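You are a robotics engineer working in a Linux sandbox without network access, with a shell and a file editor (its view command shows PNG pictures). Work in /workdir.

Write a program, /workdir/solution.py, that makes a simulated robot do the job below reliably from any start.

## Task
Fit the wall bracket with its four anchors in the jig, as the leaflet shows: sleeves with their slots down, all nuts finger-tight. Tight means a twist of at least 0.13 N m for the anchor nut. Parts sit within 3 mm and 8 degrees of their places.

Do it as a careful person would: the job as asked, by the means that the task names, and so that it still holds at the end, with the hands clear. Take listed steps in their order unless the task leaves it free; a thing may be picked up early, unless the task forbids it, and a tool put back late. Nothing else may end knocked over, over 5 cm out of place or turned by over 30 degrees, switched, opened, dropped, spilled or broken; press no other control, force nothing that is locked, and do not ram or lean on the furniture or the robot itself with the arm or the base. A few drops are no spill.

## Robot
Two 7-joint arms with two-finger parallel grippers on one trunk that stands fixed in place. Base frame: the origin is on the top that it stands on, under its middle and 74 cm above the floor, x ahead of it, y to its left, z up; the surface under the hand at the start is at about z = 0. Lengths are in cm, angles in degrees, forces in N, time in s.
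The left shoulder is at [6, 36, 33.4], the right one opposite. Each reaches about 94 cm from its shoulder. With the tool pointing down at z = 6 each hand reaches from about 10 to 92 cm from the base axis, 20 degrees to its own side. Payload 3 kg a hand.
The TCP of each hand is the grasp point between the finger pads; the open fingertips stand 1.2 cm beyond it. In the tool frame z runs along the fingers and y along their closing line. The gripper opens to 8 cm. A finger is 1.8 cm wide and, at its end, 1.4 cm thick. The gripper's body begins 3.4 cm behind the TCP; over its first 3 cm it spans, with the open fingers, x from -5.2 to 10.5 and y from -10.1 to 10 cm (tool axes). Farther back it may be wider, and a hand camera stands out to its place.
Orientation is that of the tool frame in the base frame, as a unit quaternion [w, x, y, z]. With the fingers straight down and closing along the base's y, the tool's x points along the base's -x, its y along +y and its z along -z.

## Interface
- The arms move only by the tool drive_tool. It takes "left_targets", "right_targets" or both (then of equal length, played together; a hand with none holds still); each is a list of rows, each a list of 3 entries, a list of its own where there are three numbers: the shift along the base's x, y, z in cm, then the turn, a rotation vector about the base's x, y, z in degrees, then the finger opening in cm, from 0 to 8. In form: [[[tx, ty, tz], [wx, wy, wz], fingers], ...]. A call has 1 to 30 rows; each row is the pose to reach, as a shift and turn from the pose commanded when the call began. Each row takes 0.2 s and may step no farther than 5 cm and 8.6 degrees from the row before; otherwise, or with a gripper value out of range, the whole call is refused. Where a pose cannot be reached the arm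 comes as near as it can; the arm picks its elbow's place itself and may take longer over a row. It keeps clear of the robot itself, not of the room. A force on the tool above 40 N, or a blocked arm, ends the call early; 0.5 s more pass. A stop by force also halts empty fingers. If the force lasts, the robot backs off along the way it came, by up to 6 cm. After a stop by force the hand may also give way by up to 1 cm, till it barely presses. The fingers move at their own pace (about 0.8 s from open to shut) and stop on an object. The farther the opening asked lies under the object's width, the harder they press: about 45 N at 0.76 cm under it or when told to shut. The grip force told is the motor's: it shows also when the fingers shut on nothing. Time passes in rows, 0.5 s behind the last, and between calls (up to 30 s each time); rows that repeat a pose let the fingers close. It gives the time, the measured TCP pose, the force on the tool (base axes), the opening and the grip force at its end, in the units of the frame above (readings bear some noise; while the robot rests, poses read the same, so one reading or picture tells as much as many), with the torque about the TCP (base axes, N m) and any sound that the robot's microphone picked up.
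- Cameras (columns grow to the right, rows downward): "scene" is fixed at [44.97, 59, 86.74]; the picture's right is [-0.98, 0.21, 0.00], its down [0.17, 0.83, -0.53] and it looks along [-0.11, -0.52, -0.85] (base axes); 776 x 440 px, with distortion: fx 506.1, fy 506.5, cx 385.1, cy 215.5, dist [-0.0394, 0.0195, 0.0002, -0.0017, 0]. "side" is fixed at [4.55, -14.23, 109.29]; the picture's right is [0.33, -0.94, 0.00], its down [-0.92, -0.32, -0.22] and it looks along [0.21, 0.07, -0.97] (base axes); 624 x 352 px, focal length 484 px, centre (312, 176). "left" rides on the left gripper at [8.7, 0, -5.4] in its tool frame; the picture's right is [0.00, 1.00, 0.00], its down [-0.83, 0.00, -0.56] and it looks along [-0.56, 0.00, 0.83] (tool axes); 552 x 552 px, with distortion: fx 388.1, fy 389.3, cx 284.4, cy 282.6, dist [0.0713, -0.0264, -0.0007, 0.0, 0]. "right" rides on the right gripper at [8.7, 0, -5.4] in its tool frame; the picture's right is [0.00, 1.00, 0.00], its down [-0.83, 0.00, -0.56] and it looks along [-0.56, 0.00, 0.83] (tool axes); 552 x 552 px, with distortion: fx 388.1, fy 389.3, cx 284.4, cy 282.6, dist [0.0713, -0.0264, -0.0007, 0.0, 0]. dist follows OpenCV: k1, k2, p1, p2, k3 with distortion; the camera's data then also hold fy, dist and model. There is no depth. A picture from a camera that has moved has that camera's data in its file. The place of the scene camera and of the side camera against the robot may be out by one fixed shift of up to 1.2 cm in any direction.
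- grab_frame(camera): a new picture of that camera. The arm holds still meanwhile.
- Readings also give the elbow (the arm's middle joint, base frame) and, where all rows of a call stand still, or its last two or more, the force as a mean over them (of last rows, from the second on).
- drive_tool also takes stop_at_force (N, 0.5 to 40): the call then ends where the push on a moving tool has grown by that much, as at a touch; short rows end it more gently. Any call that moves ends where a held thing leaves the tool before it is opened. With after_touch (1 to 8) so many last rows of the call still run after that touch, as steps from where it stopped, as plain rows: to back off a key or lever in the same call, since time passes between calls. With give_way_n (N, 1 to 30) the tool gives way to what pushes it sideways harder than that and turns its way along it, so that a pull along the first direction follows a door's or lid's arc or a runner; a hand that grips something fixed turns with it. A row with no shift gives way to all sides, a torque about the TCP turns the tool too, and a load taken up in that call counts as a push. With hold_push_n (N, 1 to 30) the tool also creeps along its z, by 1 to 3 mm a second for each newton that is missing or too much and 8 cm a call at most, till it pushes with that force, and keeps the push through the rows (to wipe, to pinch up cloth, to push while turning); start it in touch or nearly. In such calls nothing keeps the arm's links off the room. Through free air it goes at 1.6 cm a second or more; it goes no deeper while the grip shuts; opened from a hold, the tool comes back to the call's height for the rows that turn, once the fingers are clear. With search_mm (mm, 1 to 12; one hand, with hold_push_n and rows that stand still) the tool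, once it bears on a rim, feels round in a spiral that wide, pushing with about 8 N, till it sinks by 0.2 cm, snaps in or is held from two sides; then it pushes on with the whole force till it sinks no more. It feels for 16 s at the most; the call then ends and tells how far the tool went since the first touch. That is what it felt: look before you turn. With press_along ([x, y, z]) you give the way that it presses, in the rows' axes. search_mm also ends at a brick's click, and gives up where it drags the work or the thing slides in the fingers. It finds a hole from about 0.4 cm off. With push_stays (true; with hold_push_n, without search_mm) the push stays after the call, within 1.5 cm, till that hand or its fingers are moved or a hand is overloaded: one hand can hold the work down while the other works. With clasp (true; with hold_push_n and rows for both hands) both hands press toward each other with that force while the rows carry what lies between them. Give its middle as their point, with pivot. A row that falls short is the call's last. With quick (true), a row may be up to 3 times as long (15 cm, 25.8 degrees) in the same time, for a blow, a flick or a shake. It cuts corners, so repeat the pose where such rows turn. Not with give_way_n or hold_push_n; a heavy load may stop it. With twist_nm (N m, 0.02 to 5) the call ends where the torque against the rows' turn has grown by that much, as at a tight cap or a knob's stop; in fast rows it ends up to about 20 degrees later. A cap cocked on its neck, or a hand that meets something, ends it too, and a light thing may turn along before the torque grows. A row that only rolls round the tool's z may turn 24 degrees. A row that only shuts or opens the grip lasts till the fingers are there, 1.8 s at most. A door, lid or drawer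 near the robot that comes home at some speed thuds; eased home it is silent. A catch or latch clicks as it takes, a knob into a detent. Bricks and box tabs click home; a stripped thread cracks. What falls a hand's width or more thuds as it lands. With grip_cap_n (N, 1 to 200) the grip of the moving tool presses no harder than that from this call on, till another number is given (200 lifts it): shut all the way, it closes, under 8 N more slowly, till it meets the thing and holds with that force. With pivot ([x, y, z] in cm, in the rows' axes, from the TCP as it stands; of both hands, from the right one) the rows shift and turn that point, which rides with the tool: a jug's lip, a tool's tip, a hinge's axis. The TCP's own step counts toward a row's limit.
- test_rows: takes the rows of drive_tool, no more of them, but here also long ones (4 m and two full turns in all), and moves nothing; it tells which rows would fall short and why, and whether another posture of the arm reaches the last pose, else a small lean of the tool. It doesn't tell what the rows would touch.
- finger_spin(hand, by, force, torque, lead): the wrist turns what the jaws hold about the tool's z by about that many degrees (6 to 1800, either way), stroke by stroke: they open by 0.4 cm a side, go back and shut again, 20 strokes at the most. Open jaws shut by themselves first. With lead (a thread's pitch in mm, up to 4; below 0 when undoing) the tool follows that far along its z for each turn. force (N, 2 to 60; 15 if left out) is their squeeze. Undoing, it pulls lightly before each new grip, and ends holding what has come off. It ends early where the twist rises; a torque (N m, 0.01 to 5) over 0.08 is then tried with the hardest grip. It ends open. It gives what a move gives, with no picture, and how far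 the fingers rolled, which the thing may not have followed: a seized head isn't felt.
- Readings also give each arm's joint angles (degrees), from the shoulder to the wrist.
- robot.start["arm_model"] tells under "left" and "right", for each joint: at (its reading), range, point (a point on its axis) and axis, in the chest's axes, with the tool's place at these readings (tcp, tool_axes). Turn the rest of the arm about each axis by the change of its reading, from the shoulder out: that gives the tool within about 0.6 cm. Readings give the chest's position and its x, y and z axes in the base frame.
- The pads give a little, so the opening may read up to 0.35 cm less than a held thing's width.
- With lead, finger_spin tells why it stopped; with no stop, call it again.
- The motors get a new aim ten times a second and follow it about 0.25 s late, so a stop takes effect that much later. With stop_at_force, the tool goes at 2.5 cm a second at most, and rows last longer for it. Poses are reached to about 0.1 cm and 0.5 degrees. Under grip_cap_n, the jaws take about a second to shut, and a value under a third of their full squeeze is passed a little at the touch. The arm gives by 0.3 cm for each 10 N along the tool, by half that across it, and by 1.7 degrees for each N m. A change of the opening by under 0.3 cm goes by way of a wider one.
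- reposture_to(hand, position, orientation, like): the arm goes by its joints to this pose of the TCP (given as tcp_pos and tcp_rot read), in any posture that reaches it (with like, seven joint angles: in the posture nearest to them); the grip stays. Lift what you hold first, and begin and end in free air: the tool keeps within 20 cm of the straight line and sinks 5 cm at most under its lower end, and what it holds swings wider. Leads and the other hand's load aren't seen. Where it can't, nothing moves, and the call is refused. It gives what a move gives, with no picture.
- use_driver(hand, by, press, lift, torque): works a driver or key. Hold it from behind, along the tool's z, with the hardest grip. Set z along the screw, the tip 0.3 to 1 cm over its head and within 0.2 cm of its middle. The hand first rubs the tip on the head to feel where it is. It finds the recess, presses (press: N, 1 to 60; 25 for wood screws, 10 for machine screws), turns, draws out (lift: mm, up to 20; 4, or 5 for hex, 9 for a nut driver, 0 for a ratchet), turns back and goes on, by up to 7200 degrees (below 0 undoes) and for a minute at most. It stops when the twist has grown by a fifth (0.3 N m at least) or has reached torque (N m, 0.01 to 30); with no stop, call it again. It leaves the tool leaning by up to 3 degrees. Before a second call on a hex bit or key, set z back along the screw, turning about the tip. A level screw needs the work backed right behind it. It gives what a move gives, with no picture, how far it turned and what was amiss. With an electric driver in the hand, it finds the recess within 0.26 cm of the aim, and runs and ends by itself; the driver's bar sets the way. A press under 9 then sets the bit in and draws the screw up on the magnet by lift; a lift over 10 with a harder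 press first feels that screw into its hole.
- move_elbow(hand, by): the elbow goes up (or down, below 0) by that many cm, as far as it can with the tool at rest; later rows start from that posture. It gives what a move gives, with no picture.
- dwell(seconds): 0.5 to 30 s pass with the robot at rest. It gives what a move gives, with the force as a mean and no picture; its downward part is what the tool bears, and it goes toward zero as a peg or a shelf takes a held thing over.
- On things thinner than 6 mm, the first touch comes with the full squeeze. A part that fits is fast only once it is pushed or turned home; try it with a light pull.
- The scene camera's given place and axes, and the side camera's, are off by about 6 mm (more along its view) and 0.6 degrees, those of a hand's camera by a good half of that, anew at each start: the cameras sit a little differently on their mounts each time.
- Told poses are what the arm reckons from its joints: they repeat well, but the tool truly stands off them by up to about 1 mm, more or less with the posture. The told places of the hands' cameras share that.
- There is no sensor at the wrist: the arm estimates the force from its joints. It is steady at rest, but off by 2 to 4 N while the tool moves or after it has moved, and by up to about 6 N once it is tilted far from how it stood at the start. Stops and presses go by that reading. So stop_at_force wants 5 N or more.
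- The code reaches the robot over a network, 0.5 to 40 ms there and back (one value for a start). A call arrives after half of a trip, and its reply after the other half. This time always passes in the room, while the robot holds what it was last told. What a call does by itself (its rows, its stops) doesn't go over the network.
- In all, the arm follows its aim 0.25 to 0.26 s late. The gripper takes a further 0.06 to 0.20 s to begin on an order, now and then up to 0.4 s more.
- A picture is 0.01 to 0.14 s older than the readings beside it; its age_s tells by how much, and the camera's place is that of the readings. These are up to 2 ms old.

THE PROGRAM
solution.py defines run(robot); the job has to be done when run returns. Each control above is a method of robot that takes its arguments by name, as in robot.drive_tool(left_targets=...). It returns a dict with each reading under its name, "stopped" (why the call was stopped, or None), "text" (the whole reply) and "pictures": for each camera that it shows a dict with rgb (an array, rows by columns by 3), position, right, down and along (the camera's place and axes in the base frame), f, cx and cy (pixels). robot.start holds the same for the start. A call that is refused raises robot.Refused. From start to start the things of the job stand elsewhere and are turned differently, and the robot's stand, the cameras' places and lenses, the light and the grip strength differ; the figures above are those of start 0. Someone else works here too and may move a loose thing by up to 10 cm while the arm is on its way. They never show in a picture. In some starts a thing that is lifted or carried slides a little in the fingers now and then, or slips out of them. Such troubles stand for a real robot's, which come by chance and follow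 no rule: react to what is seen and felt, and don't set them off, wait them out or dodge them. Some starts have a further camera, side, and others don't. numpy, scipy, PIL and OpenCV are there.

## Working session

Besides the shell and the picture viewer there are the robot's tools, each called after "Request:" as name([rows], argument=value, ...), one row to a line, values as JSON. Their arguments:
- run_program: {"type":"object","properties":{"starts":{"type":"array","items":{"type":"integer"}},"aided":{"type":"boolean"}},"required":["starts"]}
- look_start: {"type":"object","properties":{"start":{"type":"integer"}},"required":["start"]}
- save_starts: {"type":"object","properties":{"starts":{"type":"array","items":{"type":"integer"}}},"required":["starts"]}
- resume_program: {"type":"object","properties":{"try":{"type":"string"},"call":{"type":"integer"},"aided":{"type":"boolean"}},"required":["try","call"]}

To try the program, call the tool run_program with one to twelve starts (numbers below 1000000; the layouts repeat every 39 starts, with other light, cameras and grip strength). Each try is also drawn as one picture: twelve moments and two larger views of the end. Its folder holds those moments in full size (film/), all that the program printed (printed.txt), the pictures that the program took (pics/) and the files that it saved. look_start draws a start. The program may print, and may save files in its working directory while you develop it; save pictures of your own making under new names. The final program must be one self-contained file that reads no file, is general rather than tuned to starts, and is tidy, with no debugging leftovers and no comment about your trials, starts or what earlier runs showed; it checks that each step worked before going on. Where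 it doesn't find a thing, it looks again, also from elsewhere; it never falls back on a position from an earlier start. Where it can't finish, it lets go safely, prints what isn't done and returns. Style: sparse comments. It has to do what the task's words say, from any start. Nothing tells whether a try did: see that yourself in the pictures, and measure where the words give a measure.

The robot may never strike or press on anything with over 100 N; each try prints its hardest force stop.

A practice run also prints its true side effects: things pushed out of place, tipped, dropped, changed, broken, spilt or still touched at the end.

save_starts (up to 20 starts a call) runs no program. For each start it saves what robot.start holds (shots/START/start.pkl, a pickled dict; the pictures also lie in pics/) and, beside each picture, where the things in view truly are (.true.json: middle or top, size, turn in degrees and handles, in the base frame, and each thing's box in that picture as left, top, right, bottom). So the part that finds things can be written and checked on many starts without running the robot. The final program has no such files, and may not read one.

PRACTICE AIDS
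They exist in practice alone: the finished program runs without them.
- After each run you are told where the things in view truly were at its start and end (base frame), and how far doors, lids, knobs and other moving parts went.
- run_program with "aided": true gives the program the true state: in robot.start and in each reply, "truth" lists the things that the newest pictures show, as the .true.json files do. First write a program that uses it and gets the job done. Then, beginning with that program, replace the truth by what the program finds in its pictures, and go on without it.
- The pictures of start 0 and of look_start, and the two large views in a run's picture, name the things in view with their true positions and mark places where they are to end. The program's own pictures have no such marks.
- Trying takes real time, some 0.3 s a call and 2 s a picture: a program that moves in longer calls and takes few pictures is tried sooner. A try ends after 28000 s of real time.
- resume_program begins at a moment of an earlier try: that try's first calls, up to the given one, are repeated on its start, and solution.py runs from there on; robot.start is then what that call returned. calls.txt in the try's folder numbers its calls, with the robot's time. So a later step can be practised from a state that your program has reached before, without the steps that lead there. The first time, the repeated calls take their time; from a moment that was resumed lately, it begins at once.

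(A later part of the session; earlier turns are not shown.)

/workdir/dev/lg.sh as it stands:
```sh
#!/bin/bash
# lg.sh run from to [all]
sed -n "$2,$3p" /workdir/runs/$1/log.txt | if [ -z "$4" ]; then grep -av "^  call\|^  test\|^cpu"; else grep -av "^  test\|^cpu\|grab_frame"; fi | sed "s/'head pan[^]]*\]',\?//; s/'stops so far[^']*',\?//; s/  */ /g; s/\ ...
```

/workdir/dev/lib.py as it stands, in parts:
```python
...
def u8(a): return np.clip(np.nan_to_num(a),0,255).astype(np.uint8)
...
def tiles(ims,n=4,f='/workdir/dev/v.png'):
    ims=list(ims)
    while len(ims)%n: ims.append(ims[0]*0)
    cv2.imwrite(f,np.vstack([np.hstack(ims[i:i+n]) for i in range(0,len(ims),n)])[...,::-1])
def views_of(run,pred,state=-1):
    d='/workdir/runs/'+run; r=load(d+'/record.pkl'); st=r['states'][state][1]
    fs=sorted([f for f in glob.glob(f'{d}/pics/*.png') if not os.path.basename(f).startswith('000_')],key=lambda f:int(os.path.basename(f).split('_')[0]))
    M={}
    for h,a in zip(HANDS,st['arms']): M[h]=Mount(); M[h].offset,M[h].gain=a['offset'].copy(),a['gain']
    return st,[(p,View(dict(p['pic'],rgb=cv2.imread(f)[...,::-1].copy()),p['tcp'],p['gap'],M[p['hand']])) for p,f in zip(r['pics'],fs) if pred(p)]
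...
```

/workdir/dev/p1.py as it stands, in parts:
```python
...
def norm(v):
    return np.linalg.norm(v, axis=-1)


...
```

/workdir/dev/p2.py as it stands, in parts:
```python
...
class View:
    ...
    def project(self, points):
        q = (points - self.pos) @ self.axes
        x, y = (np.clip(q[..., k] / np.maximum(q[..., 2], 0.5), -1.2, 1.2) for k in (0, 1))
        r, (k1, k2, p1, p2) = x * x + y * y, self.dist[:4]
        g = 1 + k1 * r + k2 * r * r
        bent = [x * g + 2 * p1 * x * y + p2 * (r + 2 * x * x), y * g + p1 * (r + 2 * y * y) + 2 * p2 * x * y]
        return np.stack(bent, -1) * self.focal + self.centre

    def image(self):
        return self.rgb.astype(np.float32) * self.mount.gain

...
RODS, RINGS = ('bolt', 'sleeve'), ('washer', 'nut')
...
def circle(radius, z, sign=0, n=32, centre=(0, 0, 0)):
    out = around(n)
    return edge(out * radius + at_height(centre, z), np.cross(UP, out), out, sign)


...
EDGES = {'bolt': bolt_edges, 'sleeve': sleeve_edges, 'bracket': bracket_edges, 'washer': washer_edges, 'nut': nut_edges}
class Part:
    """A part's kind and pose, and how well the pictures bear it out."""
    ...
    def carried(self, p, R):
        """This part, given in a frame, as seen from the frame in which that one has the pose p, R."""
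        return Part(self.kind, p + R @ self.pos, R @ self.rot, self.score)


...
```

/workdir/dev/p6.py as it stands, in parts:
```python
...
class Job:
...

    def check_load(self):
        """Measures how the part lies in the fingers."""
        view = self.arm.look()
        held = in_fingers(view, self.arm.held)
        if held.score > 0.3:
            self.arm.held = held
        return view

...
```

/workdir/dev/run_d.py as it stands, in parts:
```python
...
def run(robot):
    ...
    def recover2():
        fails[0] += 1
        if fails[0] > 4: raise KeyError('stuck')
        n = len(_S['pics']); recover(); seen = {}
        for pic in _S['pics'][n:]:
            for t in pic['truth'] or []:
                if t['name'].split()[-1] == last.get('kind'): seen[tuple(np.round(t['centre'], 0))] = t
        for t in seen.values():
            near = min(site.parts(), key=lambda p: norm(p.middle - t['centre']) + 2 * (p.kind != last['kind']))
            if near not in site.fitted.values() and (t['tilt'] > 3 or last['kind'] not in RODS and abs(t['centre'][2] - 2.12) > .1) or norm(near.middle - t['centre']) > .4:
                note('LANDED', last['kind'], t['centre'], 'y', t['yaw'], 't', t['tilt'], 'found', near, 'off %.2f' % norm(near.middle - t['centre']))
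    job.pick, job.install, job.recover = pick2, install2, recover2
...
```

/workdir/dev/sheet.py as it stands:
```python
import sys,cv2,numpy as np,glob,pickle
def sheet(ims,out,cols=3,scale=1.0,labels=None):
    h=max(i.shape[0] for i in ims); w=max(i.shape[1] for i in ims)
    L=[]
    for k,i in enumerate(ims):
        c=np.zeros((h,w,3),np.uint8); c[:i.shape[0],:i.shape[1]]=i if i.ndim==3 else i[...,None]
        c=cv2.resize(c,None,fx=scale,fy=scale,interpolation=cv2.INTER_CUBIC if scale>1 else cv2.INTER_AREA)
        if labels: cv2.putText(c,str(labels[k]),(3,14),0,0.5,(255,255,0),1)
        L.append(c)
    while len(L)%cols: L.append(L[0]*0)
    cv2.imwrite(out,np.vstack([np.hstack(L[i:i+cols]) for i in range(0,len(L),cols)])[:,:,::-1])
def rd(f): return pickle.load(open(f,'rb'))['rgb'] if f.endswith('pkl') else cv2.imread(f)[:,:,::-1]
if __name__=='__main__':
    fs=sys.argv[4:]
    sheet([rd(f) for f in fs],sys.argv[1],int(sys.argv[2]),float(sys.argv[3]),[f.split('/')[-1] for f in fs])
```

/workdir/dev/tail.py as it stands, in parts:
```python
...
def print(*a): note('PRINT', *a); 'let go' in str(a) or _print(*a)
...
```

```bash
cd /workdir/runs; grep -n "^pick left <bolt \[ 41.12" 024_start466/log.txt; n=$(grep -n "^pick left <bolt \[ 41.12" 024_start466/log.txt | cut -d: -f1); W=230 ../dev/lg.sh 024_start466 $n $((n+110)) | grep -v "^ tip\| seated" | head -70; cat ../dev/lib.py
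```

```text
524:pick left <bolt [ 41.12 -19.21   0.89] y-108 t93 s0.59> yaw -108 pitch 42 cost 4.38 [ 69.36  62.4   -1.95  48.27 -24.48 102.43 -38.35]
pick left <bolt [41.12 -19.21 0.89] y-108 t93 s0.59> yaw -108 pitch 42 cost 4.38 [69.36 62.4 -1.95 48.27 -24.48 102.43 -38.35]
 TRUTH bolt [41.1, -19.2, 0.8] y-18 t92
 seen <bolt [41.07 -19.24 0.88] y-109 t94 s0.50> [-0.05 -0.03 -0.01]
 TRUTH bolt [41.1, -19.2, 0.8] y-18 t92
 seen <bolt [41.01 -19.23 0.82] y-110 t94 s0.44> [-0.11 -0.02 -0.06]
 TRUTH bolt [28.8, -4.3, 18.5] y153 t40
 in fingers bolt [-0. 0.05 0.08 -0.03 0.47 -7.87] 0.28 grid [0. 0. 0.08 0. 0. -10. ] 0.28
 lowered bolt 3 short -0.66 off [-0.02 -0.03]
 TRUTH bolt [28.7, -4.5, 18.4] y153 t39
 in fingers bolt [0.01 0.05 0.09 -0.14 0.01 -29.38] 0.24 grid [0. 0.06 0.08 0. 0. -30. ] 0.27
 lowered bolt 3 short -0.71 off [0. -0.]
 TRUTH bolt [28.8, -4.5, 18.3] y152 t37
 in fingers bolt [-0.02 0.03 0.11 -0.05 -0.36 -26.72] 0.23 grid [0. 0. 0.08 0. 0. -30. ] 0.25
 lowered bolt 3 short -0.69 off [-0.03 0.06]
 TRUTH bolt [28.7, -4.4, 18.3] y152 t36
 in fingers bolt [0. 0.05 0.1 -0.09 -0.36 -32.2 ] 0.29 grid [-0.06 0.06 0.16 0. 0. -30. ] 0.27
 lowered bolt 3 short -0.67 off [0.03 -0.04]
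 TRUTH bolt [28.8, -4.8, 18.2] y151 t36 sleeve [27.2, -12.7, 3.0] y87 t0
 in fingers bolt [-0.01 0.06 0.11 -0.44 -1.39 -31.56] 0.24 grid [-0.06 0.06 0.16 0. 0. -30. ] 0.25
 lowered bolt 3 short -0.7 off [-0.09 -0.02]
 TRUTH bolt [28.6, -4.7, 18.2] y151 t35 sleeve [27.2, -12.7, 3.0] y87 t0
 in fingers bolt [-0.01 0.06 0.12 -0.77 -0.41 -27.81] 0.25 grid [-0.06 0.06 0.16 0. 0. -30. ] 0.28
 lowered bolt 3 short -0.76 off [-0.02 0.09]
PRINT Trying again: a bolt did not go into its place
 TRUTH bolt [28.9, -4.6, 18.2] y151 t35
 in fingers bolt [-0.01 0.04 0.12 -0.06 -0.88 -28.99] 0.22 grid [-0.06 0. 0.16 0. 0. -30. ] 0.25
set aside bolt [31.11 16.63 8.81] pitch -51
 TRUTH bolt [35.2, -7.2, 5.9] y-152 t0
 TRUTH bolt [35.2, 3.2, 5.9] y-150 t0
import pickle,glob,sys,time,json
sys.path.insert(0,'/workdir/dev')
from sheet import sheet
import os
for _f in ('p1','p2','p3','p4','p5','p6'):
    if os.path.exists(f'/workdir/dev/{_f}.py'): exec(compile(open(f'/workdir/dev/{_f}.py').read(),_f+'.py','exec'))
np.set_printoptions(precision=2,suppress=True,linewidth=200)
def load(f): return pickle.load(open(f,'rb'))
def mkview(f,M):
    p=load(f); h='left' if '_left' in f else 'right'
    v=View(p,p['tcp'][0],p['gap'],M[h]); v.truth=p.get('truth'); v.hand=h; v.file=f; return v
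def survey_views(run,pat='*survey.pkl'):
    M={h:Mount() for h in HANDS}; V=[mkview(f,M) for f in sorted(glob.glob(f'{run}/snap_{pat}'))]
    for h in HANDS: balance([v for v in V if v.hand==h])
    return V,M
def u8(a): return np.clip(np.nan_to_num(a),0,255).astype(np.uint8)
def alltruth(V):
    out=[]
    for v in V:
        for t in v.truth or []:
            if not any(o['name']==t['name'] and norm(np.subtract(o['centre'],t['centre']))<.3 for o in out): out.append(t)
    return out
RUNS=[f'../runs/009_start{s}' for s in (81,82,88,92,97,98,110,111,114,115)]
def calibrated(run,pat='*survey.pkl'):
    V,M=survey_views(run,pat); jig,off=load('/workdir/dev/cal009.pkl')[run]
    for h in HANDS: M[h].offset=off[h]
    for v in V: v.update()
    return V,jig
def overlay(v,part,model=None,half=None,zoom=6):
    model=model or EDGES[part.kind]; e=model((v.pos-part.pos)@part.rot); px=v.project(e[:,:3]@part.rot.T+part.pos)
    c=((px.max(0)+px.min(0))/2); half=half or int((px.max(0)-px.min(0)).max()/2+8); zoom=400/(2*half)
    A=np.array([[zoom,0,200-zoom*c[0]],[0,zoom,200-zoom*c[1]]]); im=cv2.warpAffine(u8(v.image()*1.2),A,(400,400),flags=cv2.INTER_CUBIC)
    for p in px@A[:,:2].T+A[:,2]: cv2.circle(im,(int(round(p[0]*4)),int(round(p[1]*4))),5,(255,0,255),-1,cv2.LINE_AA,2)
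    return im
NAME={'anchor nut':'nut','anchor washer':'washer','slotted sleeve':'sleeve','anchor bolt':'bolt','wall bracket':'bracket'}
BASES=[(np.array([6.44,36]),8.0),(np.array([6.44,-36]),8.0),(np.array([.6,0]),6.0)]
VERBOSE=True
def note(*a):
    if VERBOSE: print(*a)
def remarks(r): return ''
def checkpoint(*a): pass
Part.__repr__ = lambda s: '<%s %s y%.0f t%.0f s%.2f>' % (s.kind, s.middle, s.yaw, s.tilt, s.score)
_src=open('/workdir/dev/tail.py').read(); exec(_src[_src.index('def restore'):_src.index('def checkpoint')])
def runview(run,i,state=-1):
    r=load(f'/workdir/runs/{run}/record.pkl'); p=r['pics'][i]; st=r['states'][state][1]
    fs=sorted([f for f in glob.glob(f'/workdir/runs/{run}/pics/*.png') if not os.path.basename(f).startswith('000_')],key=lambda f:int(os.path.basename(f).split('_')[0]))
    M=Mount(); a=st['arms'][HANDS.index(p['hand'])]; M.offset,M.gain=a['offset'],a['gain']
    v=View(dict(p['pic'],rgb=cv2.imread(fs[i])[...,::-1].copy()),p['tcp'],p['gap'],M); v.rec=p; v.file=fs[i]; v.state=st
    return v
def tiles(ims,n=4,f='/workdir/dev/v.png'):
    ims=list(ims)
    while len(ims)%n: ims.append(ims[0]*0)
    cv2.imwrite(f,np.vstack([np.hstack(ims[i:i+n]) for i in range(0,len(ims),n)])[...,::-1])
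def views_of(run,pred,state=-1):
    d='/workdir/runs/'+run; r=load(d+'/record.pkl'); st=r['states'][state][1]
    fs=sorted([f for f in glob.glob(f'{d}/pics/*.png') if not os.path.basename(f).startswith('000_')],key=lambda f:int(os.path.basename(f).split('_')[0]))
    M={}
    for h,a in zip(HANDS,st['arms']): M[h]=Mount(); M[h].offset,M[h].gain=a['offset'].copy(),a['gain']
    return st,[(p,View(dict(p['pic'],rgb=cv2.imread(f)[...,::-1].copy()),p['tcp'],p['gap'],M[p['hand']])) for p,f in zip(r['pics'],fs) if pred(p)]
def runs(n): return [d.split('/')[-1] for d in sorted(glob.glob(f'/workdir/runs/{n}*'))]
def plain_views(run, lo=0, hi=99999, M=None, gap=2.5):
    M=M or {h:Mount() for h in HANDS}; out=[]
    for f in sorted(glob.glob(f'/workdir/runs/{run}/pics/*.png'),key=lambda f:int(os.path.basename(f).split('_')[0])):
        n,h=os.path.basename(f)[:-4].split('_'); n=int(n)
        if h in HANDS and lo<=n<=hi and n>0:
            p=json.load(open(f[:-4]+'.json')); p['rgb']=cv2.imread(f)[...,::-1].copy()
            rot=Rotation.from_matrix(np.array([p['right'],p['down'],p['along']]).T@CAMERA_AXES.T).as_matrix()
            v=View(p,np.array(p['position'])-rot@CAMERA_AT,gap,M[h]); v.n=n; v.hand=h; out.append(v)
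    return out
def crop(v,p,half=8,size=400):
    c=v.project(np.array(p,float)); k=size/(2*half*v.focal[0]/norm(v.pos-p))
    im=cv2.warpAffine(u8(v.image()*1.2),np.array([[k,0,size/2-k*c[0]],[0,k,size/2-k*c[1]]]),(size,size),flags=cv2.INTER_CUBIC)
    cv2.putText(im,str(getattr(v,'n','')),(5,18),0,.6,(255,255,0),2); return im
def plain_surveys(run):
    """the surveys of a run of the final build: jig, list of view lists"""
    V=plain_views(run,gap=8.0); jig=find_jig(V[0])[0]; J=[]
    for v in V: v.high=abs(v.pos[2]-40)<.25
    first=next(v.n for v in V[1:] if v.high)
    for h in HANDS:
        W=[v for v in V[1:] if v.hand==h and v.n<first]; jig=calibrate(W,jig)[0]; J.append(jig)
    S=[[]]
    for v in V:
        v.update()
        if v.high: S[-1].append(v)
        elif S[-1]: S.append([])
        if len(S[-1])==14: S.append([])
    for h in HANDS: balance([v for v in S[0] if v.hand==h])
    for s in S[1:]:
        for v in s: v.gap=2.6
    return np.mean(J,0),[s for s in S if s]
```

```bash
cd /workdir/dev; cat p2.py
```

```text
CAMERA_AT = np.array([8.68, 0.0, -5.42])
CAMERA_AXES = np.array([[0, -0.8263, -0.5632], [1, 0, 0], [0, -0.5632, 0.8263]])
CLOSE_RANGE_TRIM = np.array([0, 0.06, 0, 0, 0, 0])
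TABLE_COLOUR = np.array([88.0, 125.0, 114.0])


class Mount:
    """How a hand camera truly sits (shift and turn in its own axes), and its colour cast."""

    def __init__(self):
        self.offset = np.zeros(6)
        self.gain = np.ones(3, np.float32)


class View:
    """A picture of a hand camera with its geometry."""

    def __init__(self, picture, tcp, gap, mount):
        self.rgb, self.tcp, self.gap, self.mount = picture['rgb'], tcp, gap, mount
        told = np.array([picture['right'], picture['down'], picture['along']]).T
        self.rot = Rotation.from_matrix(told @ CAMERA_AXES.T).as_matrix()
        self.focal = np.array([picture['f'], picture.get('fy', picture['f'])])
        self.centre = np.array([picture['cx'], picture['cy']])
        self.dist = np.array(picture.get('dist', np.zeros(5)), float)
        self.size = np.array(self.rgb.shape[1::-1])
        self.update()

    def update(self):
        told = self.rot @ CAMERA_AXES
        self.pos = self.tcp + self.rot @ CAMERA_AT + told @ self.mount.offset[:3]
        self.axes = told @ turn(self.mount.offset[3:], 1)

    def project(self, points):
        q = (points - self.pos) @ self.axes
        x, y = (np.clip(q[..., k] / np.maximum(q[..., 2], 0.5), -1.2, 1.2) for k in (0, 1))
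        r, (k1, k2, p1, p2) = x * x + y * y, self.dist[:4]
        g = 1 + k1 * r + k2 * r * r
        bent = [x * g + 2 * p1 * x * y + p2 * (r + 2 * x * x), y * g + p1 * (r + 2 * y * y) + 2 * p2 * x * y]
        return np.stack(bent, -1) * self.focal + self.centre

    def image(self):
        return self.rgb.astype(np.float32) * self.mount.gain

    def open_area(self, pad=0.45):
        """Mask of the pixels that the fingers leave free."""
        mask = np.ones(self.size[::-1], np.uint8)
        for side in (-1, 1):
            inner = self.gap / 2 - pad / 2
            for span in (((1.0 + pad, inner, 1.7 + pad), (-0.9, inner, 1.7 + pad)),
                         ((-0.4, inner + 0.8, 1.0 + pad), (-3.4, inner + 0.8, 2.4 + pad))):
                corners = [[x, side * (y0 + y), z] for z, y0, w in span for y in (0, w) for x in (-1.0, 1.0)]
                pixels = self.project(self.tcp + np.array(corners) @ self.rot.T)
                cv2.fillConvexPoly(mask, cv2.convexHull(pixels.astype(np.int32)), 0)
        mask[[0, 1, -2, -1]] = mask[:, [0, 1, -2, -1]] = 0
        return mask

    def pixels(self, grid, z):
        coarse = self.project(np.dstack([grid.coarse, np.full(grid.coarse.shape[:2], z)])).astype(np.float32)
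        return cv2.resize(coarse, None, fx=grid.STRIDE, fy=grid.STRIDE)[grid.crop]

    def flatten(self, grid, z):
        """The picture as seen from above on the level z, and where it holds."""
        pixels = self.pixels(grid, z)
        valid = cv2.remap(self.open_area(), pixels, None, cv2.INTER_NEAREST)
        return cv2.remap(self.image(), pixels, None, cv2.INTER_LINEAR), valid


class Grid:
    """A raster on the table: rows along x, columns along y."""
    STRIDE = 8

    def __init__(self, low, high, scale):
        self.low, self.scale = np.array(low, float), scale
        self.shape = tuple(np.ceil((np.array(high) - low) * scale).astype(int))
        n, k = self.STRIDE, [np.arange(-1, s // self.STRIDE + 2) for s in self.shape]
        self.coarse = self.place(np.dstack(np.meshgrid(*k, indexing='ij')) * n + (n - 1) / 2)
        self.crop = np.s_[n:n + self.shape[0], n:n + self.shape[1]]

    def place(self, cell):
        return self.low + np.asarray(cell) / self.scale

    def places(self):
        return self.place(np.moveaxis(np.indices(self.shape), 0, -1))

    def cell(self, p):
        return (np.asarray(p)[..., :2] - self.low) * self.scale

    def read(self, raster, p):
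        return map_coordinates(raster, np.moveaxis(self.cell(p), -1, 0), order=1)


def balance(views):
    """Sets a camera's colour gain by the table's green."""
    pixels = np.concatenate([v.rgb[:380:4, ::4].reshape(-1, 3) for v in views]).astype(np.float32) + 1
    green = (pixels[:, 1] + pixels[:, 2]) / 2 / pixels[:, 0]
    table = pixels[(green > np.percentile(green, 60)) & (green < np.percentile(green, 95))]
    views[0].mount.gain = (TABLE_COLOUR / np.median(table, 0)).astype(np.float32)


# Part sizes. A part's own z runs along its axis, from its lower end as it is fitted.
DECK, RAIL = 1.2, 2.0
JIG_HALF, SOCKET_RADIUS, SOCKET_TOP = np.array([6.1, 8.88]), 1.84, 2.2
CORNERS = np.array([[3.2, 5.2, 0], [3.2, -5.2, 0], [-3.2, 5.2, 0], [-3.2, -5.2, 0]])
CROSSWISE = (0, 3, 1, 2)
PLATE_HALF, PLATE_TOP, LUG_TOP = np.array([4.8, 7.0]), 0.4, 4.6
LENGTH = {'bolt': 9.4, 'sleeve': 6.0, 'bracket': LUG_TOP, 'washer': 0.25, 'nut': 1.0}
RADIUS = {'bolt': 0.6, 'sleeve': 0.8, 'bracket': 1.65, 'washer': 1.3, 'nut': 0.95}
SEAT = {'bolt': DECK, 'sleeve': 2.8, 'bracket': 8.8, 'washer': 9.2, 'nut': 9.45}
TIP = DECK + LENGTH['bolt']
RODS, RINGS = ('bolt', 'sleeve'), ('washer', 'nut')
BLANK = 2


def edge(points, along, outward, sign):
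    """Edge samples; sign is 1 where the outer side is the brighter one, 0 where that is unknown, BLANK on a plain face."""
    n = len(points)
    return np.c_[points, np.broadcast_to(along, (n, 3)), np.broadcast_to(outward, (n, 3)), np.broadcast_to(sign, n)]


def line(a, b, outward, sign=0, n=8):
    a, b = np.array(a, float), np.array(b, float)
    return edge(a + np.outer((np.arange(n) + 0.5) / n, b - a), unit(b - a), outward, sign)


def around(n, start=0.0):
    angle = np.radians(start + np.arange(n) * 360 / n)
    return np.c_[np.cos(angle), np.sin(angle), np.zeros(n)]


def circle(radius, z, sign=0, n=32, centre=(0, 0, 0)):
    out = around(n)
    return edge(out * radius + at_height(centre, z), np.cross(UP, out), out, sign)


def faces(edges, eye, by=0.0):
    """Which edge samples lie on the side that is turned to the eye."""
    return (unit(eye - edges[:, :3]) * edges[:, 6:9]).sum(1) > by


def rim(radius, low, high, eye, sign=0, n=32, centre=(0, 0, 0)):
    """The two arcs that bound a cylinder as seen from above."""
    top, foot = circle(radius, high, sign, n, centre), circle(radius, low, sign, n, centre)
    return np.where(faces(top, eye)[:, None], foot, top)


def flanks(radius, low, high, eye, n=12):
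    far = max(norm(eye[:2]), 1e-6)
    if far < radius * 1.6:
        return np.zeros((0, 10))
    outs = [rz(heading(eye) + s * np.degrees(np.arccos(radius / far))) @ EX for s in (-1, 1)]
    n = int(np.clip(2.5 * n * far / norm(eye - high * UP), 3, n))
    return np.vstack([line(o * radius + low * UP, o * radius + high * UP, o, 0, n) for o in outs])


def slab(half, top, eye, sign, n):
    out = []
    for k, s in itertools.product((0, 1), (-1, 1)):
        normal, run = s * np.eye(3)[k], 0.92 * half[1 - k] * np.eye(3)[1 - k]
        near = normal @ eye > half[k]
        middle = normal * half[k] + UP * (0 if near else top)
        if not (near and sign < 0):
            out.append(line(middle - run, middle + run, normal, sign, n))
    return np.vstack(out)


def barrel(radius, low, high, eye):
    ends = [circle(radius, z, 0, 28) for z in (low, high)]
    ends = [end if shown else end[faces(end, eye)] for end, shown in zip(ends, (eye[2] < low, eye[2] > high))]
    return np.vstack(ends + [flanks(radius, low, high, eye, int(2 * (high - low)) + 1)])


def bore(radius, low, high, eye, sign=0):
    if low - 0.15 * norm(eye) < eye[2] < high + 0.15 * norm(eye):
        return np.zeros((0, 10))
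    return circle(radius, high if eye[2] > high else low, sign, 28)


def hexagon(low, high, eye, n=5):
    """The bounds of a hex prism whose flats face along its x."""
    out, normals = [], around(6)
    near = normals @ eye > 0.95
    for k, normal in enumerate(normals):
        run = 0.42 * np.cross(UP, normal)
        for z, shown in ((low, eye[2] < low), (high, eye[2] > high)):
            if near[k] or shown:
                out.append(line(0.95 * normal + z * UP - run, 0.95 * normal + z * UP + run, normal, 0, n))
        if near[k] or near[k - 1]:
            corner, count = unit(normal + normals[k - 1]), 1 + int(6 * norm(unit(eye)[:2]) ** 2)
            out.append(line(1.09 * corner + (low + 0.1) * UP, 1.09 * corner + (high - 0.1) * UP, corner, 0, count))
    return np.vstack(out)


def jig_edges(eye):
    rings = [rim(SOCKET_RADIUS, DECK, SOCKET_TOP, eye, 1, 40, c) for c in CORNERS]
    return np.vstack(rings + [slab(JIG_HALF, DECK, eye, -1, 24)])


def tip_edges(eye, low=8.3):
    """The threaded end of a bolt."""
    shoulder, sides, ray = circle(0.59, 9.22, 0, 28), flanks(0.59, low, 9.22, eye, 8), eye - 9.4 * UP
    if ray[2] < 0:
        return np.vstack([shoulder[faces(shoulder, eye)], sides])
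    plain = [circle(0.25, 9.4, BLANK, 10), circle(0.1, 9.4, BLANK, 6)] if norm(ray) < min(24, 1.6 * ray[2]) else []
    return np.vstack([circle(0.46, 9.4, 0, 20), shoulder[~faces(shoulder, eye, 0.1)], sides, *plain])


def head_edges(eye):
    """A bolt's head, as far as the shank leaves it in sight."""
    head = hexagon(0.15, 0.8, eye)
    ray = eye - head[:, :3]
    share = -(head[:, :2] * ray[:, :2]).sum(1) / (ray[:, :2] ** 2).sum(1)
    nearest = head[:, :3] + ray * np.clip(share, 0, 9.4 / max(eye[2], 9.4))[:, None]
    return head[norm(nearest[:, :2]) > np.interp(nearest[:, 2], (0.78, 0.8, 2.2), (0, 0.85, 0.62))]


def bolt_edges(eye):
    return np.vstack([tip_edges(eye, 6.0), flanks(0.6, 2.2, 6.0, eye, 8), head_edges(eye)])


def stud_edges(eye):
    """A bolt whose head is sunk in a hole."""
    return np.vstack([tip_edges(eye, 6.0), flanks(0.6, 2.6, 6.0, eye, 8)])


def sleeve_edges(eye):
    return np.vstack([barrel(0.8, 0, 6, eye), bore(0.63, 0, 6, eye, 1)])


def washer_outline(eye):
    return barrel(1.293, 0, 0.25, eye)


def washer_edges(eye):
    return np.vstack([washer_outline(eye), bore(0.65, 0, 0.25, eye)])


def nut_edges(eye):
    return np.vstack([hexagon(0, 1, eye), bore(0.6, 0, 1, eye)])


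def bracket_edges(eye):
    holes = [rim(0.72, PLATE_TOP, 0, eye, -1, 20, c) for c in CORNERS]
    return np.vstack(holes + [slab(PLATE_HALF, PLATE_TOP, eye, 1, 24)])


EDGES = {'bolt': bolt_edges, 'sleeve': sleeve_edges, 'bracket': bracket_edges, 'washer': washer_edges, 'nut': nut_edges}


class Part:
    """A part's kind and pose, and how well the pictures bear it out."""

    def __init__(self, kind, pos, rot=np.eye(3), score=0.0):
        self.kind, self.pos, self.rot, self.score = kind, np.array(pos, float), rot, score
        self.axis = rot[:, 2]
        self.middle = self.pos + self.axis * LENGTH[kind] / 2
        self.top = self.pos + self.axis * LENGTH[kind]
        self.tilt = np.degrees(np.arccos(np.clip(self.axis[2], -1, 1)))
        self.lying = self.tilt > (20 if kind in RODS else 50)
        self.yaw = heading(self.axis if self.lying else rot[:, 0])

    @classmethod
    def centred(cls, kind, middle, rot, score=0.0):
        return cls(kind, middle - rot[:, 2] * LENGTH[kind] / 2, rot, score)

    def carried(self, p, R):
        """This part, given in a frame, as seen from the frame in which that one has the pose p, R."""
        return Part(self.kind, p + R @ self.pos, R @ self.rot, self.score)


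class Tracer:
    """Finds a model's edges in one view; with golden, only those that bound something of brass."""

    def __init__(self, view, hidden=None, golden=False):
        self.view, self.free = view, view.open_area()
        if hidden is not None:
            cv2.fillConvexPoly(self.free, cv2.convexHull(view.project(hidden).astype(np.int32)), 0)
        self.smooth = cv2.GaussianBlur(view.image(), (0, 0), 0.8)
        if golden:
            self.smooth = cv2.GaussianBlur(np.dstack([300 * np.clip(tints(view.image())[0], 0.02, 0.22)] * 3), (0, 0), 1.0)

    def shows(self, p):
        return self.sample(self.free, self.view.project(p + 1.2 * around(4))[None], cv2.INTER_NEAREST).all()

    def locate(self, edges, R, t):
        """Pixels of the edge samples, their outward normals, and which of them are in sight."""
        points = edges[:, :3] @ R.T + t
        pixels = self.view.project(points)
        run = unit(self.view.project(points + 0.01 * edges[:, 3:6] @ R.T) - pixels)
        normals = run[:, ::-1] * [1, -1]
        outward = self.view.project(points + 0.01 * edges[:, 6:9] @ R.T) - pixels
        normals *= np.where((outward * normals).sum(1) < 0, -1, 1)[:, None]
        return pixels, normals, self.sample(self.free, pixels[:, None], cv2.INTER_NEAREST)[:, 0] > 0

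    @staticmethod
    def sample(raster, pixels, how=cv2.INTER_LINEAR):
        return cv2.remap(raster, pixels.astype(np.float32), None, how)

    def step(self, pixels, normals, signs):
        """The contrast across each edge, for pixels of shape (edges, trials, 2)."""
        half = 0.5 * normals[:, None]
        change = self.sample(self.smooth, pixels + half) - self.sample(self.smooth, pixels - half)
        return np.where(np.abs(signs[:, None]) != 1, norm(change) / 1.73, change.mean(2) * signs[:, None])

    def score(self, edges, R, t, shifts):
        """How well the picture bears the model out at each shift (summed), and the number of samples."""
        if len(edges) < 4:
            return np.zeros(len(shifts)), 0
        pixels, normals, seen = self.locate(edges, R, t)
        if seen.sum() < 4:
            return np.zeros(len(shifts)), 0
        edges, pixels, normals = edges[seen], pixels[seen], normals[seen]
        points = edges[:, :3] @ R.T + t
        slope = np.stack([self.view.project(points + 0.1 * axis) - pixels for axis in np.eye(3)], 1) * 10
        pixels = pixels[:, None] + shifts @ slope
        across = self.step(pixels, normals, edges[:, 9])
        along = self.step(pixels, normals[:, ::-1] * [1, -1], np.zeros(len(edges)))
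        blank = edges[:, 9] == BLANK
        clean = np.maximum(np.where(blank[:, None], np.hypot(across, along) - 3, across - 0.8 * along - 0.5), 0)
        return np.where(blank, -1.5, 1) @ (clean / (clean + 4)), (~blank).sum()

    def trace(self, edges, R, t, reach):
        """The clearest edge within reach (pixels) of each sample, with its normal and weight."""
        pixels, normals, seen = self.locate(edges, R, t)
        offsets = np.arange(-reach, reach + 0.01, 0.25)
        contrast = self.step(pixels[:, None] + offsets[:, None] * normals[:, None], normals, edges[:, 9])
        contrast = cv2.GaussianBlur(contrast.astype(np.float32), (7, 1), 1.5)
        before, here, after = contrast[:, :-2], contrast[:, 1:-1], contrast[:, 2:]
        peaks = np.where((here >= before) & (here > after), here * (1 - 0.6 * (offsets[1:-1] / reach) ** 2), 0)
        best = np.arange(len(edges)), peaks.argmax(1)
        a, b, c = before[best], here[best], after[best]
        offset = offsets[1:-1][best[1]] + 0.125 * (a - c) / np.minimum(a - 2 * b + c, -1e-6)
        strength = np.maximum(peaks[best] - 1.5, 0) * seen * (edges[:, 9] != BLANK)
        return pixels + offset.clip(-reach, reach)[:, None] * normals, normals, strength / (strength + 4)


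def fit(tracers, model, place, guess, spread, reaches=(4, 2.5, 2), start=None):
    """Robust least squares of place(x, view) -> (R, t) on the traced edges; spread is each number's prior."""
    guess, spread = np.array(guess, float), np.array(spread, float)
    x = guess if start is None else np.array(start, float)
    for reach in reaches:
        marks = []
        for tracer in tracers:
            R, t = place(x, tracer.view)
            edges = model((tracer.view.pos - t) @ R)
            marks.append((tracer.view, edges[:, :3], *tracer.trace(edges, R, t, reach)))

        def misses(y):
            poses = ((view, *place(y, view), points, found, normals) for view, points, found, normals, _ in marks)
            return np.concatenate([((view.project(points @ R.T + t) - found) * normals).sum(1)
                                   for view, R, t, points, found, normals in poses])

        miss, trust = misses(x), np.concatenate([mark[-1] for mark in marks])
        J = np.stack([(misses(x + 0.01 * step) - miss) / 0.01 for step in np.diag(spread)], 1)
        off, step = (x - guess) / spread, np.zeros(len(x))
        for _ in range(8):
            weighted = J.T * (trust / (1 + ((miss + J @ step) / max(0.5, reach / 3)) ** 2))
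            step = -np.linalg.solve(weighted @ J + np.eye(len(x)), weighted @ miss + off)
        x = x + step * spread
    return x


def support(tracers, model, place, x, shifts=np.zeros((1, 3))):
    """The share of the model's outline that the pictures bear out, for each shift."""
    total, count, full = 0, 0, 0
    for tracer in tracers:
        R, t = place(x, tracer.view)
        edges = model((tracer.view.pos - t) @ R)
        score, seen = tracer.score(edges, R, t, shifts)
        total, count, full = total + score, count + seen, max(full, len(edges))
    return total / max(count, 0.6 * full, 1)


def upright(x, view=None):
    return rz(x[3]), np.array(x[:3])


def calibrate(views, jig):
    """Fits the jig's x, y, z and yaw together with the mount of the camera that took the views."""
    mount = views[0].mount

    def place(x, view):
        mount.offset = x[4:]
        view.update()
        return upright(x)

    tracers = [Tracer(v) for v in views]
    x = fit(tracers, jig_edges, place, np.r_[jig, np.zeros(6)], [2, 2, 0.05, 5] + [0.5] * 6, (14, 10, 7, 4, 2.5, 2),
            np.r_[jig, mount.offset])
    score = support(tracers, jig_edges, place, x)[0]
    mount.offset = x[4:] + CLOSE_RANGE_TRIM
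    return x[:4], score


def lattice(*spans):
    """All combinations of the steps within the reaches, given as (reach, step) for each axis."""
    steps = [np.arange(-round(reach / step), round(reach / step) + 1) * step for reach, step in spans]
    return np.array(list(itertools.product(*steps)))


def model_of(part):
    return stud_edges if part.kind == 'bolt' and not part.lying else EDGES[part.kind]


def seek(tracers, guesses, reach=0.4, model=None, close=False):
    """The guesses, each shifted to where the pictures bear it out best, the best one first."""
    step = 0.06 if close else max(0.08, reach / 6)
    shifts, out = lattice((reach, step), (reach, step), (0, 1)), []
    for part in guesses:
        scores = support(tracers, model or model_of(part), lambda x, view: (part.rot, part.pos), None, shifts)
        scores -= 0.08 * close * norm(shifts)
        out.append(Part(part.kind, part.pos + shifts[scores.argmax()], part.rot, scores.max()))
    return sorted(out, key=lambda part: -part.score)


def refine(tracers, part, rise=0.05, lean=0.3, model=None):
    """Fits a part that is about known; rise and lean tell how free its height and its tilt are."""
    model = model or model_of(part)

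    def place(x, view=None):
        R = turn(x[3:], 1) @ part.rot
        return R, part.middle + x[:3] - R[:, 2] * LENGTH[part.kind] / 2

    x = fit(tracers, model, place, np.zeros(6), [0.3, 0.3, rise, lean, lean, 8], (3.5, 2.5, 2))
    return Part(part.kind, *place(x)[::-1], support(tracers, model, place, x)[0])


def spun(part, angles):
    return [Part.centred(part.kind, part.middle, rz(a) @ part.rot) for a in angles]


def flipped(part):
    return Part.centred(part.kind, part.middle, part.rot @ turn(EX, 180), part.score)


def slot_side(tracers, sleeve):
    """Above zero where the sleeve's slots show at its own lower end, below where they show at the other."""
    total = 0.0
    for tracer in tracers:
        eye = (tracer.view.pos - sleeve.pos) @ sleeve.rot
        if norm(eye[:2]) < 0.3 * abs(eye[2] - 3):
            continue
        ring = 0.8 * around(90, heading(eye) - 64)[:33]
        points = ring[:, None] + np.r_[np.linspace(0.3, 2.4, 12), np.linspace(3.6, 5.7, 12)][:, None] * UP
        pixels = tracer.view.project(points @ sleeve.rot.T + sleeve.pos)
        if tracer.sample(tracer.free, pixels, cv2.INTER_NEAREST).all():
            shade = np.median(np.log(tracer.sample(tracer.smooth, pixels).mean(2) + 10).reshape(-1, 2, 12), 2)
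            dips = np.minimum(shade[:-8], shade[8:]) - shade[4:-4]
            total += dips[:, 0].max() - dips[:, 1].max()
    return total
```

```bash
cd /workdir/dev; cat > t_if.py <<'E'
from lib import *
ims=[]
for run in ('024_start444','024_start432','024_start466','024_start461'):
    st,V=views_of(run,lambda p:p['held'] and p['held'][0] in RODS and 'check_load' in p['by'])
    last=None
    for p,v in V:
        h=Part(*p['held']); w=h.carried(v.tcp,v.rot)
        T=[t for t in p['truth'] or [] if t['name'].split()[-1]==h.kind and norm(t['centre']-w.middle)<4]
        if not T: continue
        t=T[0]; off=norm(t['centre']-w.middle)
        print(run,p['call'],w,t['centre'],t['tilt'],'off %.2f'%off,'axis in tool',h.axis)
        if off>0.3 and (last is None or norm(h.axis-last)>.1):
            last=h.axis
            im=u8(v.image()*1.2).copy()
            e=EDGES[h.kind]((v.pos-w.pos)@w.rot); px=v.project(e[:,:3]@w.rot.T+w.pos)
            for q in px: cv2.circle(im,(int(q[0]),int(q[1])),1,(255,0,255),-1)
            cv2.putText(im,f'{run[-3:]} {p["call"]}',(5,18),0,.6,(255,255,0),2); ims.append(im)
tiles(ims[:6],3)
E
python3 t_if.py | cut -c1-170
```

```text
024_start444 125 <bolt [35.26 23.28 17.6 ] y-30 t0 s0.00> [35.2, 23.2, 17.7] 1 off 0.14 axis in tool [ 0.  0. -1.]
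024_start444 145 <bolt [35.21 12.84 17.63] y30 t0 s0.00> [35.1, 12.8, 17.7] 1 off 0.13 axis in tool [ 0.34  0.   -0.94]
024_start444 224 <bolt [28.78 23.25 17.67] y-30 t0 s0.00> [28.8, 23.2, 17.8] 1 off 0.14 axis in tool [ 0.34 -0.   -0.94]
024_start444 312 <bolt [31.74  6.05 14.47] y-70 t102 s0.00> [31.7, 5.9, 14.6] 101 off 0.20 axis in tool [ 1.   -0.   -0.01]
024_start444 332 <bolt [28.77 12.78 17.6 ] y90 t0 s0.00> [28.8, 13.0, 17.4] 3 off 0.30 axis in tool [ 1. -0.  0.]
024_start444 337 <bolt [28.81 12.86 17.64] y90 t0 s0.00> [28.8, 13.0, 17.4] 3 off 0.28 axis in tool [ 1. -0.  0.]
024_start444 345 <bolt [28.8  12.9  17.61] y90 t0 s0.00> [28.8, 13.1, 17.4] 3 off 0.29 axis in tool [ 1. -0.  0.]
024_start444 353 <bolt [28.77 12.81 17.61] y90 t0 s0.00> [28.8, 13.0, 17.4] 3 off 0.28 axis in tool [ 1. -0.  0.]
024_start444 360 <bolt [28.82 13.   17.6 ] y90 t0 s0.00> [28.8, 13.1, 17.4] 3 off 0.23 axis in tool [ 1. -0.  0.]
024_start444 368 <bolt [28.93 12.86 17.58] y90 t0 s0.00> [28.9, 13.0, 17.4] 3 off 0.23 axis in tool [ 1. -0.  0.]
024_start444 376 <bolt [28.63 12.92 17.61] y90 t0 s0.00> [28.7, 13.1, 17.4] 3 off 0.29 axis in tool [ 1. -0.  0.]
024_start444 434 <bolt [28.87 12.91 17.56] y30 t1 s0.00> [28.9, 12.9, 17.7] 1 off 0.15 axis in tool [ 0.  0. -1.]
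024_start444 436 <bolt [28.89 12.79 17.63] y-30 t0 s0.00> [28.9, 12.7, 17.6] 1 off 0.09 axis in tool [-0.02  0.   -1.  ]
024_start444 463 <sleeve [38.23 23.46 15.87] y-20 t0 s0.00> [38.2, 23.5, 15.9] 0 off 0.06 axis in tool [ 0.34 -0.   -0.94]
024_start444 465 <sleeve [37.63 21.42 15.93] y-60 t1 s0.00> [37.7, 21.4, 15.9] 1 off 0.08 axis in tool [ 0.35 -0.   -0.94]
024_start444 489 <sleeve [35.13 12.94 15.91] y-80 t0 s0.00> [35.0, 12.9, 16.1] 0 off 0.24 axis in tool [-0. -0. -1.]
024_start444 491 <sleeve [35.14 12.94 15.88] y-120 t0 s0.00> [35.2, 12.9, 15.9] 1 off 0.07 axis in tool [ 0.01  0.   -1.  ]
024_start444 512 <sleeve [29.72 20.45 15.87] y-120 t0 s0.00> [29.8, 20.4, 15.9] 0 off 0.10 axis in tool [ 0.5   0.   -0.87]
024_start444 591 <sleeve [29.14  9.87 15.84] y-120 t0 s0.00> [29.1, 9.9, 16.0] 1 off 0.17 axis in tool [ 0.83  0.   -0.56]
024_start444 597 <sleeve [29.14  9.81 15.93] y-120 t0 s0.00> [29.1, 9.5, 16.0] 4 off 0.32 axis in tool [ 0.79  0.   -0.62]
024_start444 605 <sleeve [29.16  9.88 15.89] y-120 t0 s0.00> [29.2, 9.7, 15.8] 2 off 0.20 axis in tool [ 0.81  0.   -0.58]
024_start444 612 <sleeve [29.12  9.77 15.99] y-120 t0 s0.00> [29.1, 9.6, 15.8] 1 off 0.26 axis in tool [ 0.82  0.   -0.57]
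024_start432 178 <bolt [35.17 23.27 17.62] y-30 t0 s0.00> [35.1, 23.4, 17.7] 0 off 0.17 axis in tool [ 0.34  0.   -0.94]
024_start432 180 <bolt [35.19 23.28 17.64] y-30 t0 s0.00> [35.1, 23.3, 17.7] 0 off 0.11 axis in tool [ 0.34  0.   -0.94]
024_start432 263 <bolt [31.93 21.58 13.83] y-73 t92 s0.00> [32.0, 21.4, 12.6] 74 off 1.25 axis in tool [-0.77 -0.   -0.64]
024_start432 282 <bolt [35.22 12.86 17.62] y-90 t0 s0.00> [35.2, 12.8, 17.7] 0 off 0.10 axis in tool [ 0.  0. -1.]
024_start432 461 <bolt [28.78 23.24 17.62] y-90 t0 s0.00> [28.7, 22.9, 17.7] 4 off 0.36 axis in tool [ 0.47  0.   -0.89]
024_start432 463 <bolt [28.78 23.28 17.57] y-90 t0 s0.00> [28.8, 23.3, 17.6] 1 off 0.04 axis in tool [ 0.53  0.   -0.85]
024_start432 550 <bolt [28.79 12.87 17.63] y90 t0 s0.00> [28.8, 15.7, 18.8] 44 off 3.06 axis in tool [-0.93 -0.   -0.37]
024_start432 555 <bolt [28.78 12.87 17.61] y90 t0 s0.00> [28.8, 15.6, 18.7] 43 off 2.94 axis in tool [-0.93 -0.   -0.37]
024_start432 561 <bolt [28.72 12.85 17.61] y90 t0 s0.00> [28.7, 15.5, 18.6] 41 off 2.83 axis in tool [-0.93 -0.   -0.37]
024_start432 566 <bolt [28.76 13.   17.71] y90 t0 s0.00> [28.8, 15.6, 18.7] 40 off 2.79 axis in tool [-0.93 -0.   -0.37]
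024_start432 574 <bolt [28.78 12.75 17.64] y90 t0 s0.00> [28.8, 15.3, 18.6] 40 off 2.72 axis in tool [-0.93 -0.   -0.37]
024_start432 582 <bolt [28.66 12.87 17.62] y90 t0 s0.00> [28.7, 15.4, 18.5] 39 off 2.68 axis in tool [-0.93 -0.   -0.37]
024_start432 591 <bolt [28.91 12.88 17.65] y90 t0 s0.00> [28.9, 15.3, 18.5] 38 off 2.57 axis in tool [-0.93 -0.   -0.37]
024_start432 662 <bolt [28.84 12.91 17.6 ] y90 t0 s0.00> [28.9, 12.8, 17.7] 1 off 0.16 axis in tool [ 0.99  0.   -0.16]
024_start432 742 <sleeve [35.18 23.26 15.86] y20 t0 s0.00> [35.2, 23.2, 15.8] 0 off 0.09 axis in tool [ 0.  0. -1.]
024_start432 764 <sleeve [35.18 12.97 15.9 ] y80 t0 s0.00> [35.2, 12.8, 15.9] 0 off 0.17 axis in tool [-0.  0. -1.]
024_start432 788 <sleeve [28.82 23.22 15.93] y40 t0 s0.00> [28.9, 23.2, 15.9] 1 off 0.09 axis in tool [-0.34 -0.   -0.94]
024_start466 109 <bolt [35.1   3.24 17.55] y-29 t1 s0.00> [35.1, 3.2, 17.6] 1 off 0.06 axis in tool [ 0. -0. -1.]
024_start466 199 <bolt [35.23 -7.07 17.63] y-29 t0 s0.00> [35.2, -7.0, 17.6] 0 off 0.09 axis in tool [ 0. -0. -1.]
024_start466 222 <bolt [28.67  3.2  17.6 ] y-29 t0 s0.00> [28.6, 3.1, 17.7] 0 off 0.16 axis in tool [ 0.  0. -1.]
024_start466 241 <bolt [19.58  8.25 13.71] y101 t93 s0.00> [19.6, 8.1, 13.9] 93 off 0.24 axis in tool [-1.   -0.    0.06]
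024_start466 385 <bolt [28.84 -7.18 17.6 ] y90 t0 s0.00> [28.8, -4.3, 18.5] 40 off 3.01 axis in tool [-0.78  0.   -0.63]
024_start466 393 <bolt [28.78 -7.19 17.6 ] y90 t0 s0.00> [28.7, -4.5, 18.4] 39 off 2.81 axis in tool [-0.78  0.   -0.63]
024_start466 401 <bolt [28.84 -7.16 17.6 ] y90 t0 s0.00> [28.8, -4.5, 18.3] 37 off 2.75 axis in tool [-0.78  0.   -0.63]
024_start466 406 <bolt [28.74 -7.05 17.57] y90 t0 s0.00> [28.7, -4.4, 18.3] 36 off 2.75 axis in tool [-0.78  0.   -0.63]
024_start466 411 <bolt [28.83 -7.34 17.55] y90 t0 s0.00> [28.8, -4.8, 18.2] 36 off 2.62 axis in tool [-0.78  0.   -0.63]
024_start466 419 <bolt [28.62 -7.23 17.59] y90 t0 s0.00> [28.6, -4.7, 18.2] 35 off 2.61 axis in tool [-0.78  0.   -0.63]
024_start466 426 <bolt [28.95 -7.06 17.59] y90 t0 s0.00> [28.9, -4.6, 18.2] 35 off 2.54 axis in tool [-0.78  0.   -0.63]
024_start466 501 <bolt [28.86 -7.16 17.65] y90 t0 s0.00> [28.8, -4.6, 18.4] 37 off 2.67 axis in tool [-0.77  0.   -0.64]
024_start466 509 <bolt [28.74 -7.12 17.61] y90 t0 s0.00> [28.6, -4.7, 18.3] 34 off 2.52 axis in tool [-0.77  0.   -0.64]
024_start466 514 <bolt [28.78 -7.19 17.64] y90 t0 s0.00> [28.7, -4.8, 18.2] 32 off 2.45 axis in tool [-0.77  0.   -0.64]
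024_start466 522 <bolt [28.81 -7.   17.6 ] y90 t0 s0.00> [28.7, -4.8, 18.2] 31 off 2.28 axis in tool [-0.77  0.   -0.64]
024_start466 530 <bolt [28.86 -7.29 17.58] y90 t1 s0.00> [28.8, -5.1, 18.1] 30 off 2.25 axis in tool [-0.77  0.   -0.64]
024_start466 536 <bolt [28.67 -7.14 17.6 ] y90 t0 s0.00> [28.6, -5.0, 18.1] 29 off 2.20 axis in tool [-0.77  0.   -0.64]
024_start466 545 <bolt [28.91 -7.12 17.55] y90 t0 s0.00> [28.8, -5.1, 18.0] 28 off 2.08 axis in tool [-0.77  0.   -0.64]
024_start466 620 <bolt [28.85 -7.17 17.61] y90 t0 s0.00> [28.8, -5.9, 17.8] 23 off 1.28 axis in tool [-0.77 -0.   -0.64]
024_start461 88 <sleeve [32.93  7.15 15.85] y-0 t1 s0.00> [33.0, 7.2, 15.8] 0 off 0.10 axis in tool [ 0. -0. -1.]
024_start461 111 <bolt [35.22 13.24 17.59] y-30 t0 s0.00> [35.1, 13.2, 17.6] 1 off 0.12 axis in tool [-0. -0. -1.]
024_start461 196 <bolt [35.19  2.91 17.74] y-90 t0 s0.00> [35.1, 2.9, 17.8] 0 off 0.11 axis in tool [-0.   -0.01 -1.  ]
024_start461 281 <bolt [28.8  13.26 17.69] y-30 t0 s0.00> [28.8, 13.2, 17.7] 0 off 0.06 axis in tool [-0.  0. -1.]
024_start461 304 <bolt [28.82  2.81 17.74] y90 t0 s0.00> [28.8, 2.8, 17.7] 0 off 0.05 axis in tool [ 0.34  0.   -0.94]
024_start461 388 <sleeve [35.16 13.09 16.05] y-20 t0 s0.00> [35.2, 13.2, 16.0] 0 off 0.13 axis in tool [-0.  0. -1.]
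024_start461 472 <sleeve [35.25  2.89 15.94] y-60 t0 s0.00> [35.3, 3.0, 15.9] 0 off 0.13 axis in tool [ 0.  0. -1.]
024_start461 493 <sleeve [29.19 10.1  15.97] y-120 t0 s0.00> [29.2, 10.2, 15.9] 0 off 0.12 axis in tool [ 0.5   0.   -0.87]
024_start461 515 <sleeve [28.89  2.83 21.62] y100 t0 s0.00> [28.9, 3.0, 20.2] 2 off 1.43 axis in tool [-1.  0. -0.]
024_start461 517 <sleeve [28.81  3.44 21.38] y100 t2 s0.00> [28.9, 3.0, 20.3] 2 off 1.17 axis in tool [-1.    0.    0.03]
024_start461 586 <sleeve [28.39  5.78 16.27] y101 t0 s0.00> [28.4, 5.9, 15.0] 1 off 1.27 axis in tool [1. 0. 0.]
024_start461 654 <sleeve [35.26 13.17 15.94] y0 t0 s0.00> [35.3, 13.1, 15.8] 0 off 0.16 axis in tool [ 0.  0. -1.]
024_start461 669 <bolt [35.21 13.17 17.76] y30 t0 s0.00> [35.2, 13.2, 17.6] 0 off 0.17 axis in tool [ 0.  0. -1.]
024_start461 687 <sleeve [28.78 13.32 15.99] y-0 t0 s0.00> [28.7, 13.3, 15.9] 0 off 0.12 axis in tool [ 0.  0. -1.]
024_start461 705 <bolt [28.82 13.22 17.68] y30 t0 s0.00> [28.9, 13.3, 17.7] 0 off 0.12 axis in tool [ 0.  0. -1.]
024_start461 724 <sleeve [30.34  8.71 13.75] y75 t90 s0.00> [30.3, 8.6, 13.8] 90 off 0.12 axis in tool [-0.64 -0.   -0.77]
024_start461 745 <bolt [35.23 13.19 17.72] y-30 t0 s0.00> [35.3, 13.2, 17.7] 0 off 0.07 axis in tool [ 0.  0. -1.]
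024_start461 768 <bolt [28.83 13.26 17.68] y-30 t0 s0.00> [28.8, 13.2, 17.7] 0 off 0.07 axis in tool [ 0.  0. -1.]
024_start461 785 <sleeve [35.35 13.2  15.95] y-60 t0 s0.00> [35.4, 13.1, 15.9] 0 off 0.12 axis in tool [ 0.  0. -1.]
024_start461 806 <sleeve [28.85 13.19 15.97] y100 t0 s0.00> [28.9, 13.1, 15.9] 0 off 0.12 axis in tool [ 0.  0. -1.]
024_start461 830 <sleeve [28.81  2.72 16.  ] y80 t0 s0.00> [28.7, 2.7, 16.0] 0 off 0.12 axis in tool [ 0.  0. -1.]
```

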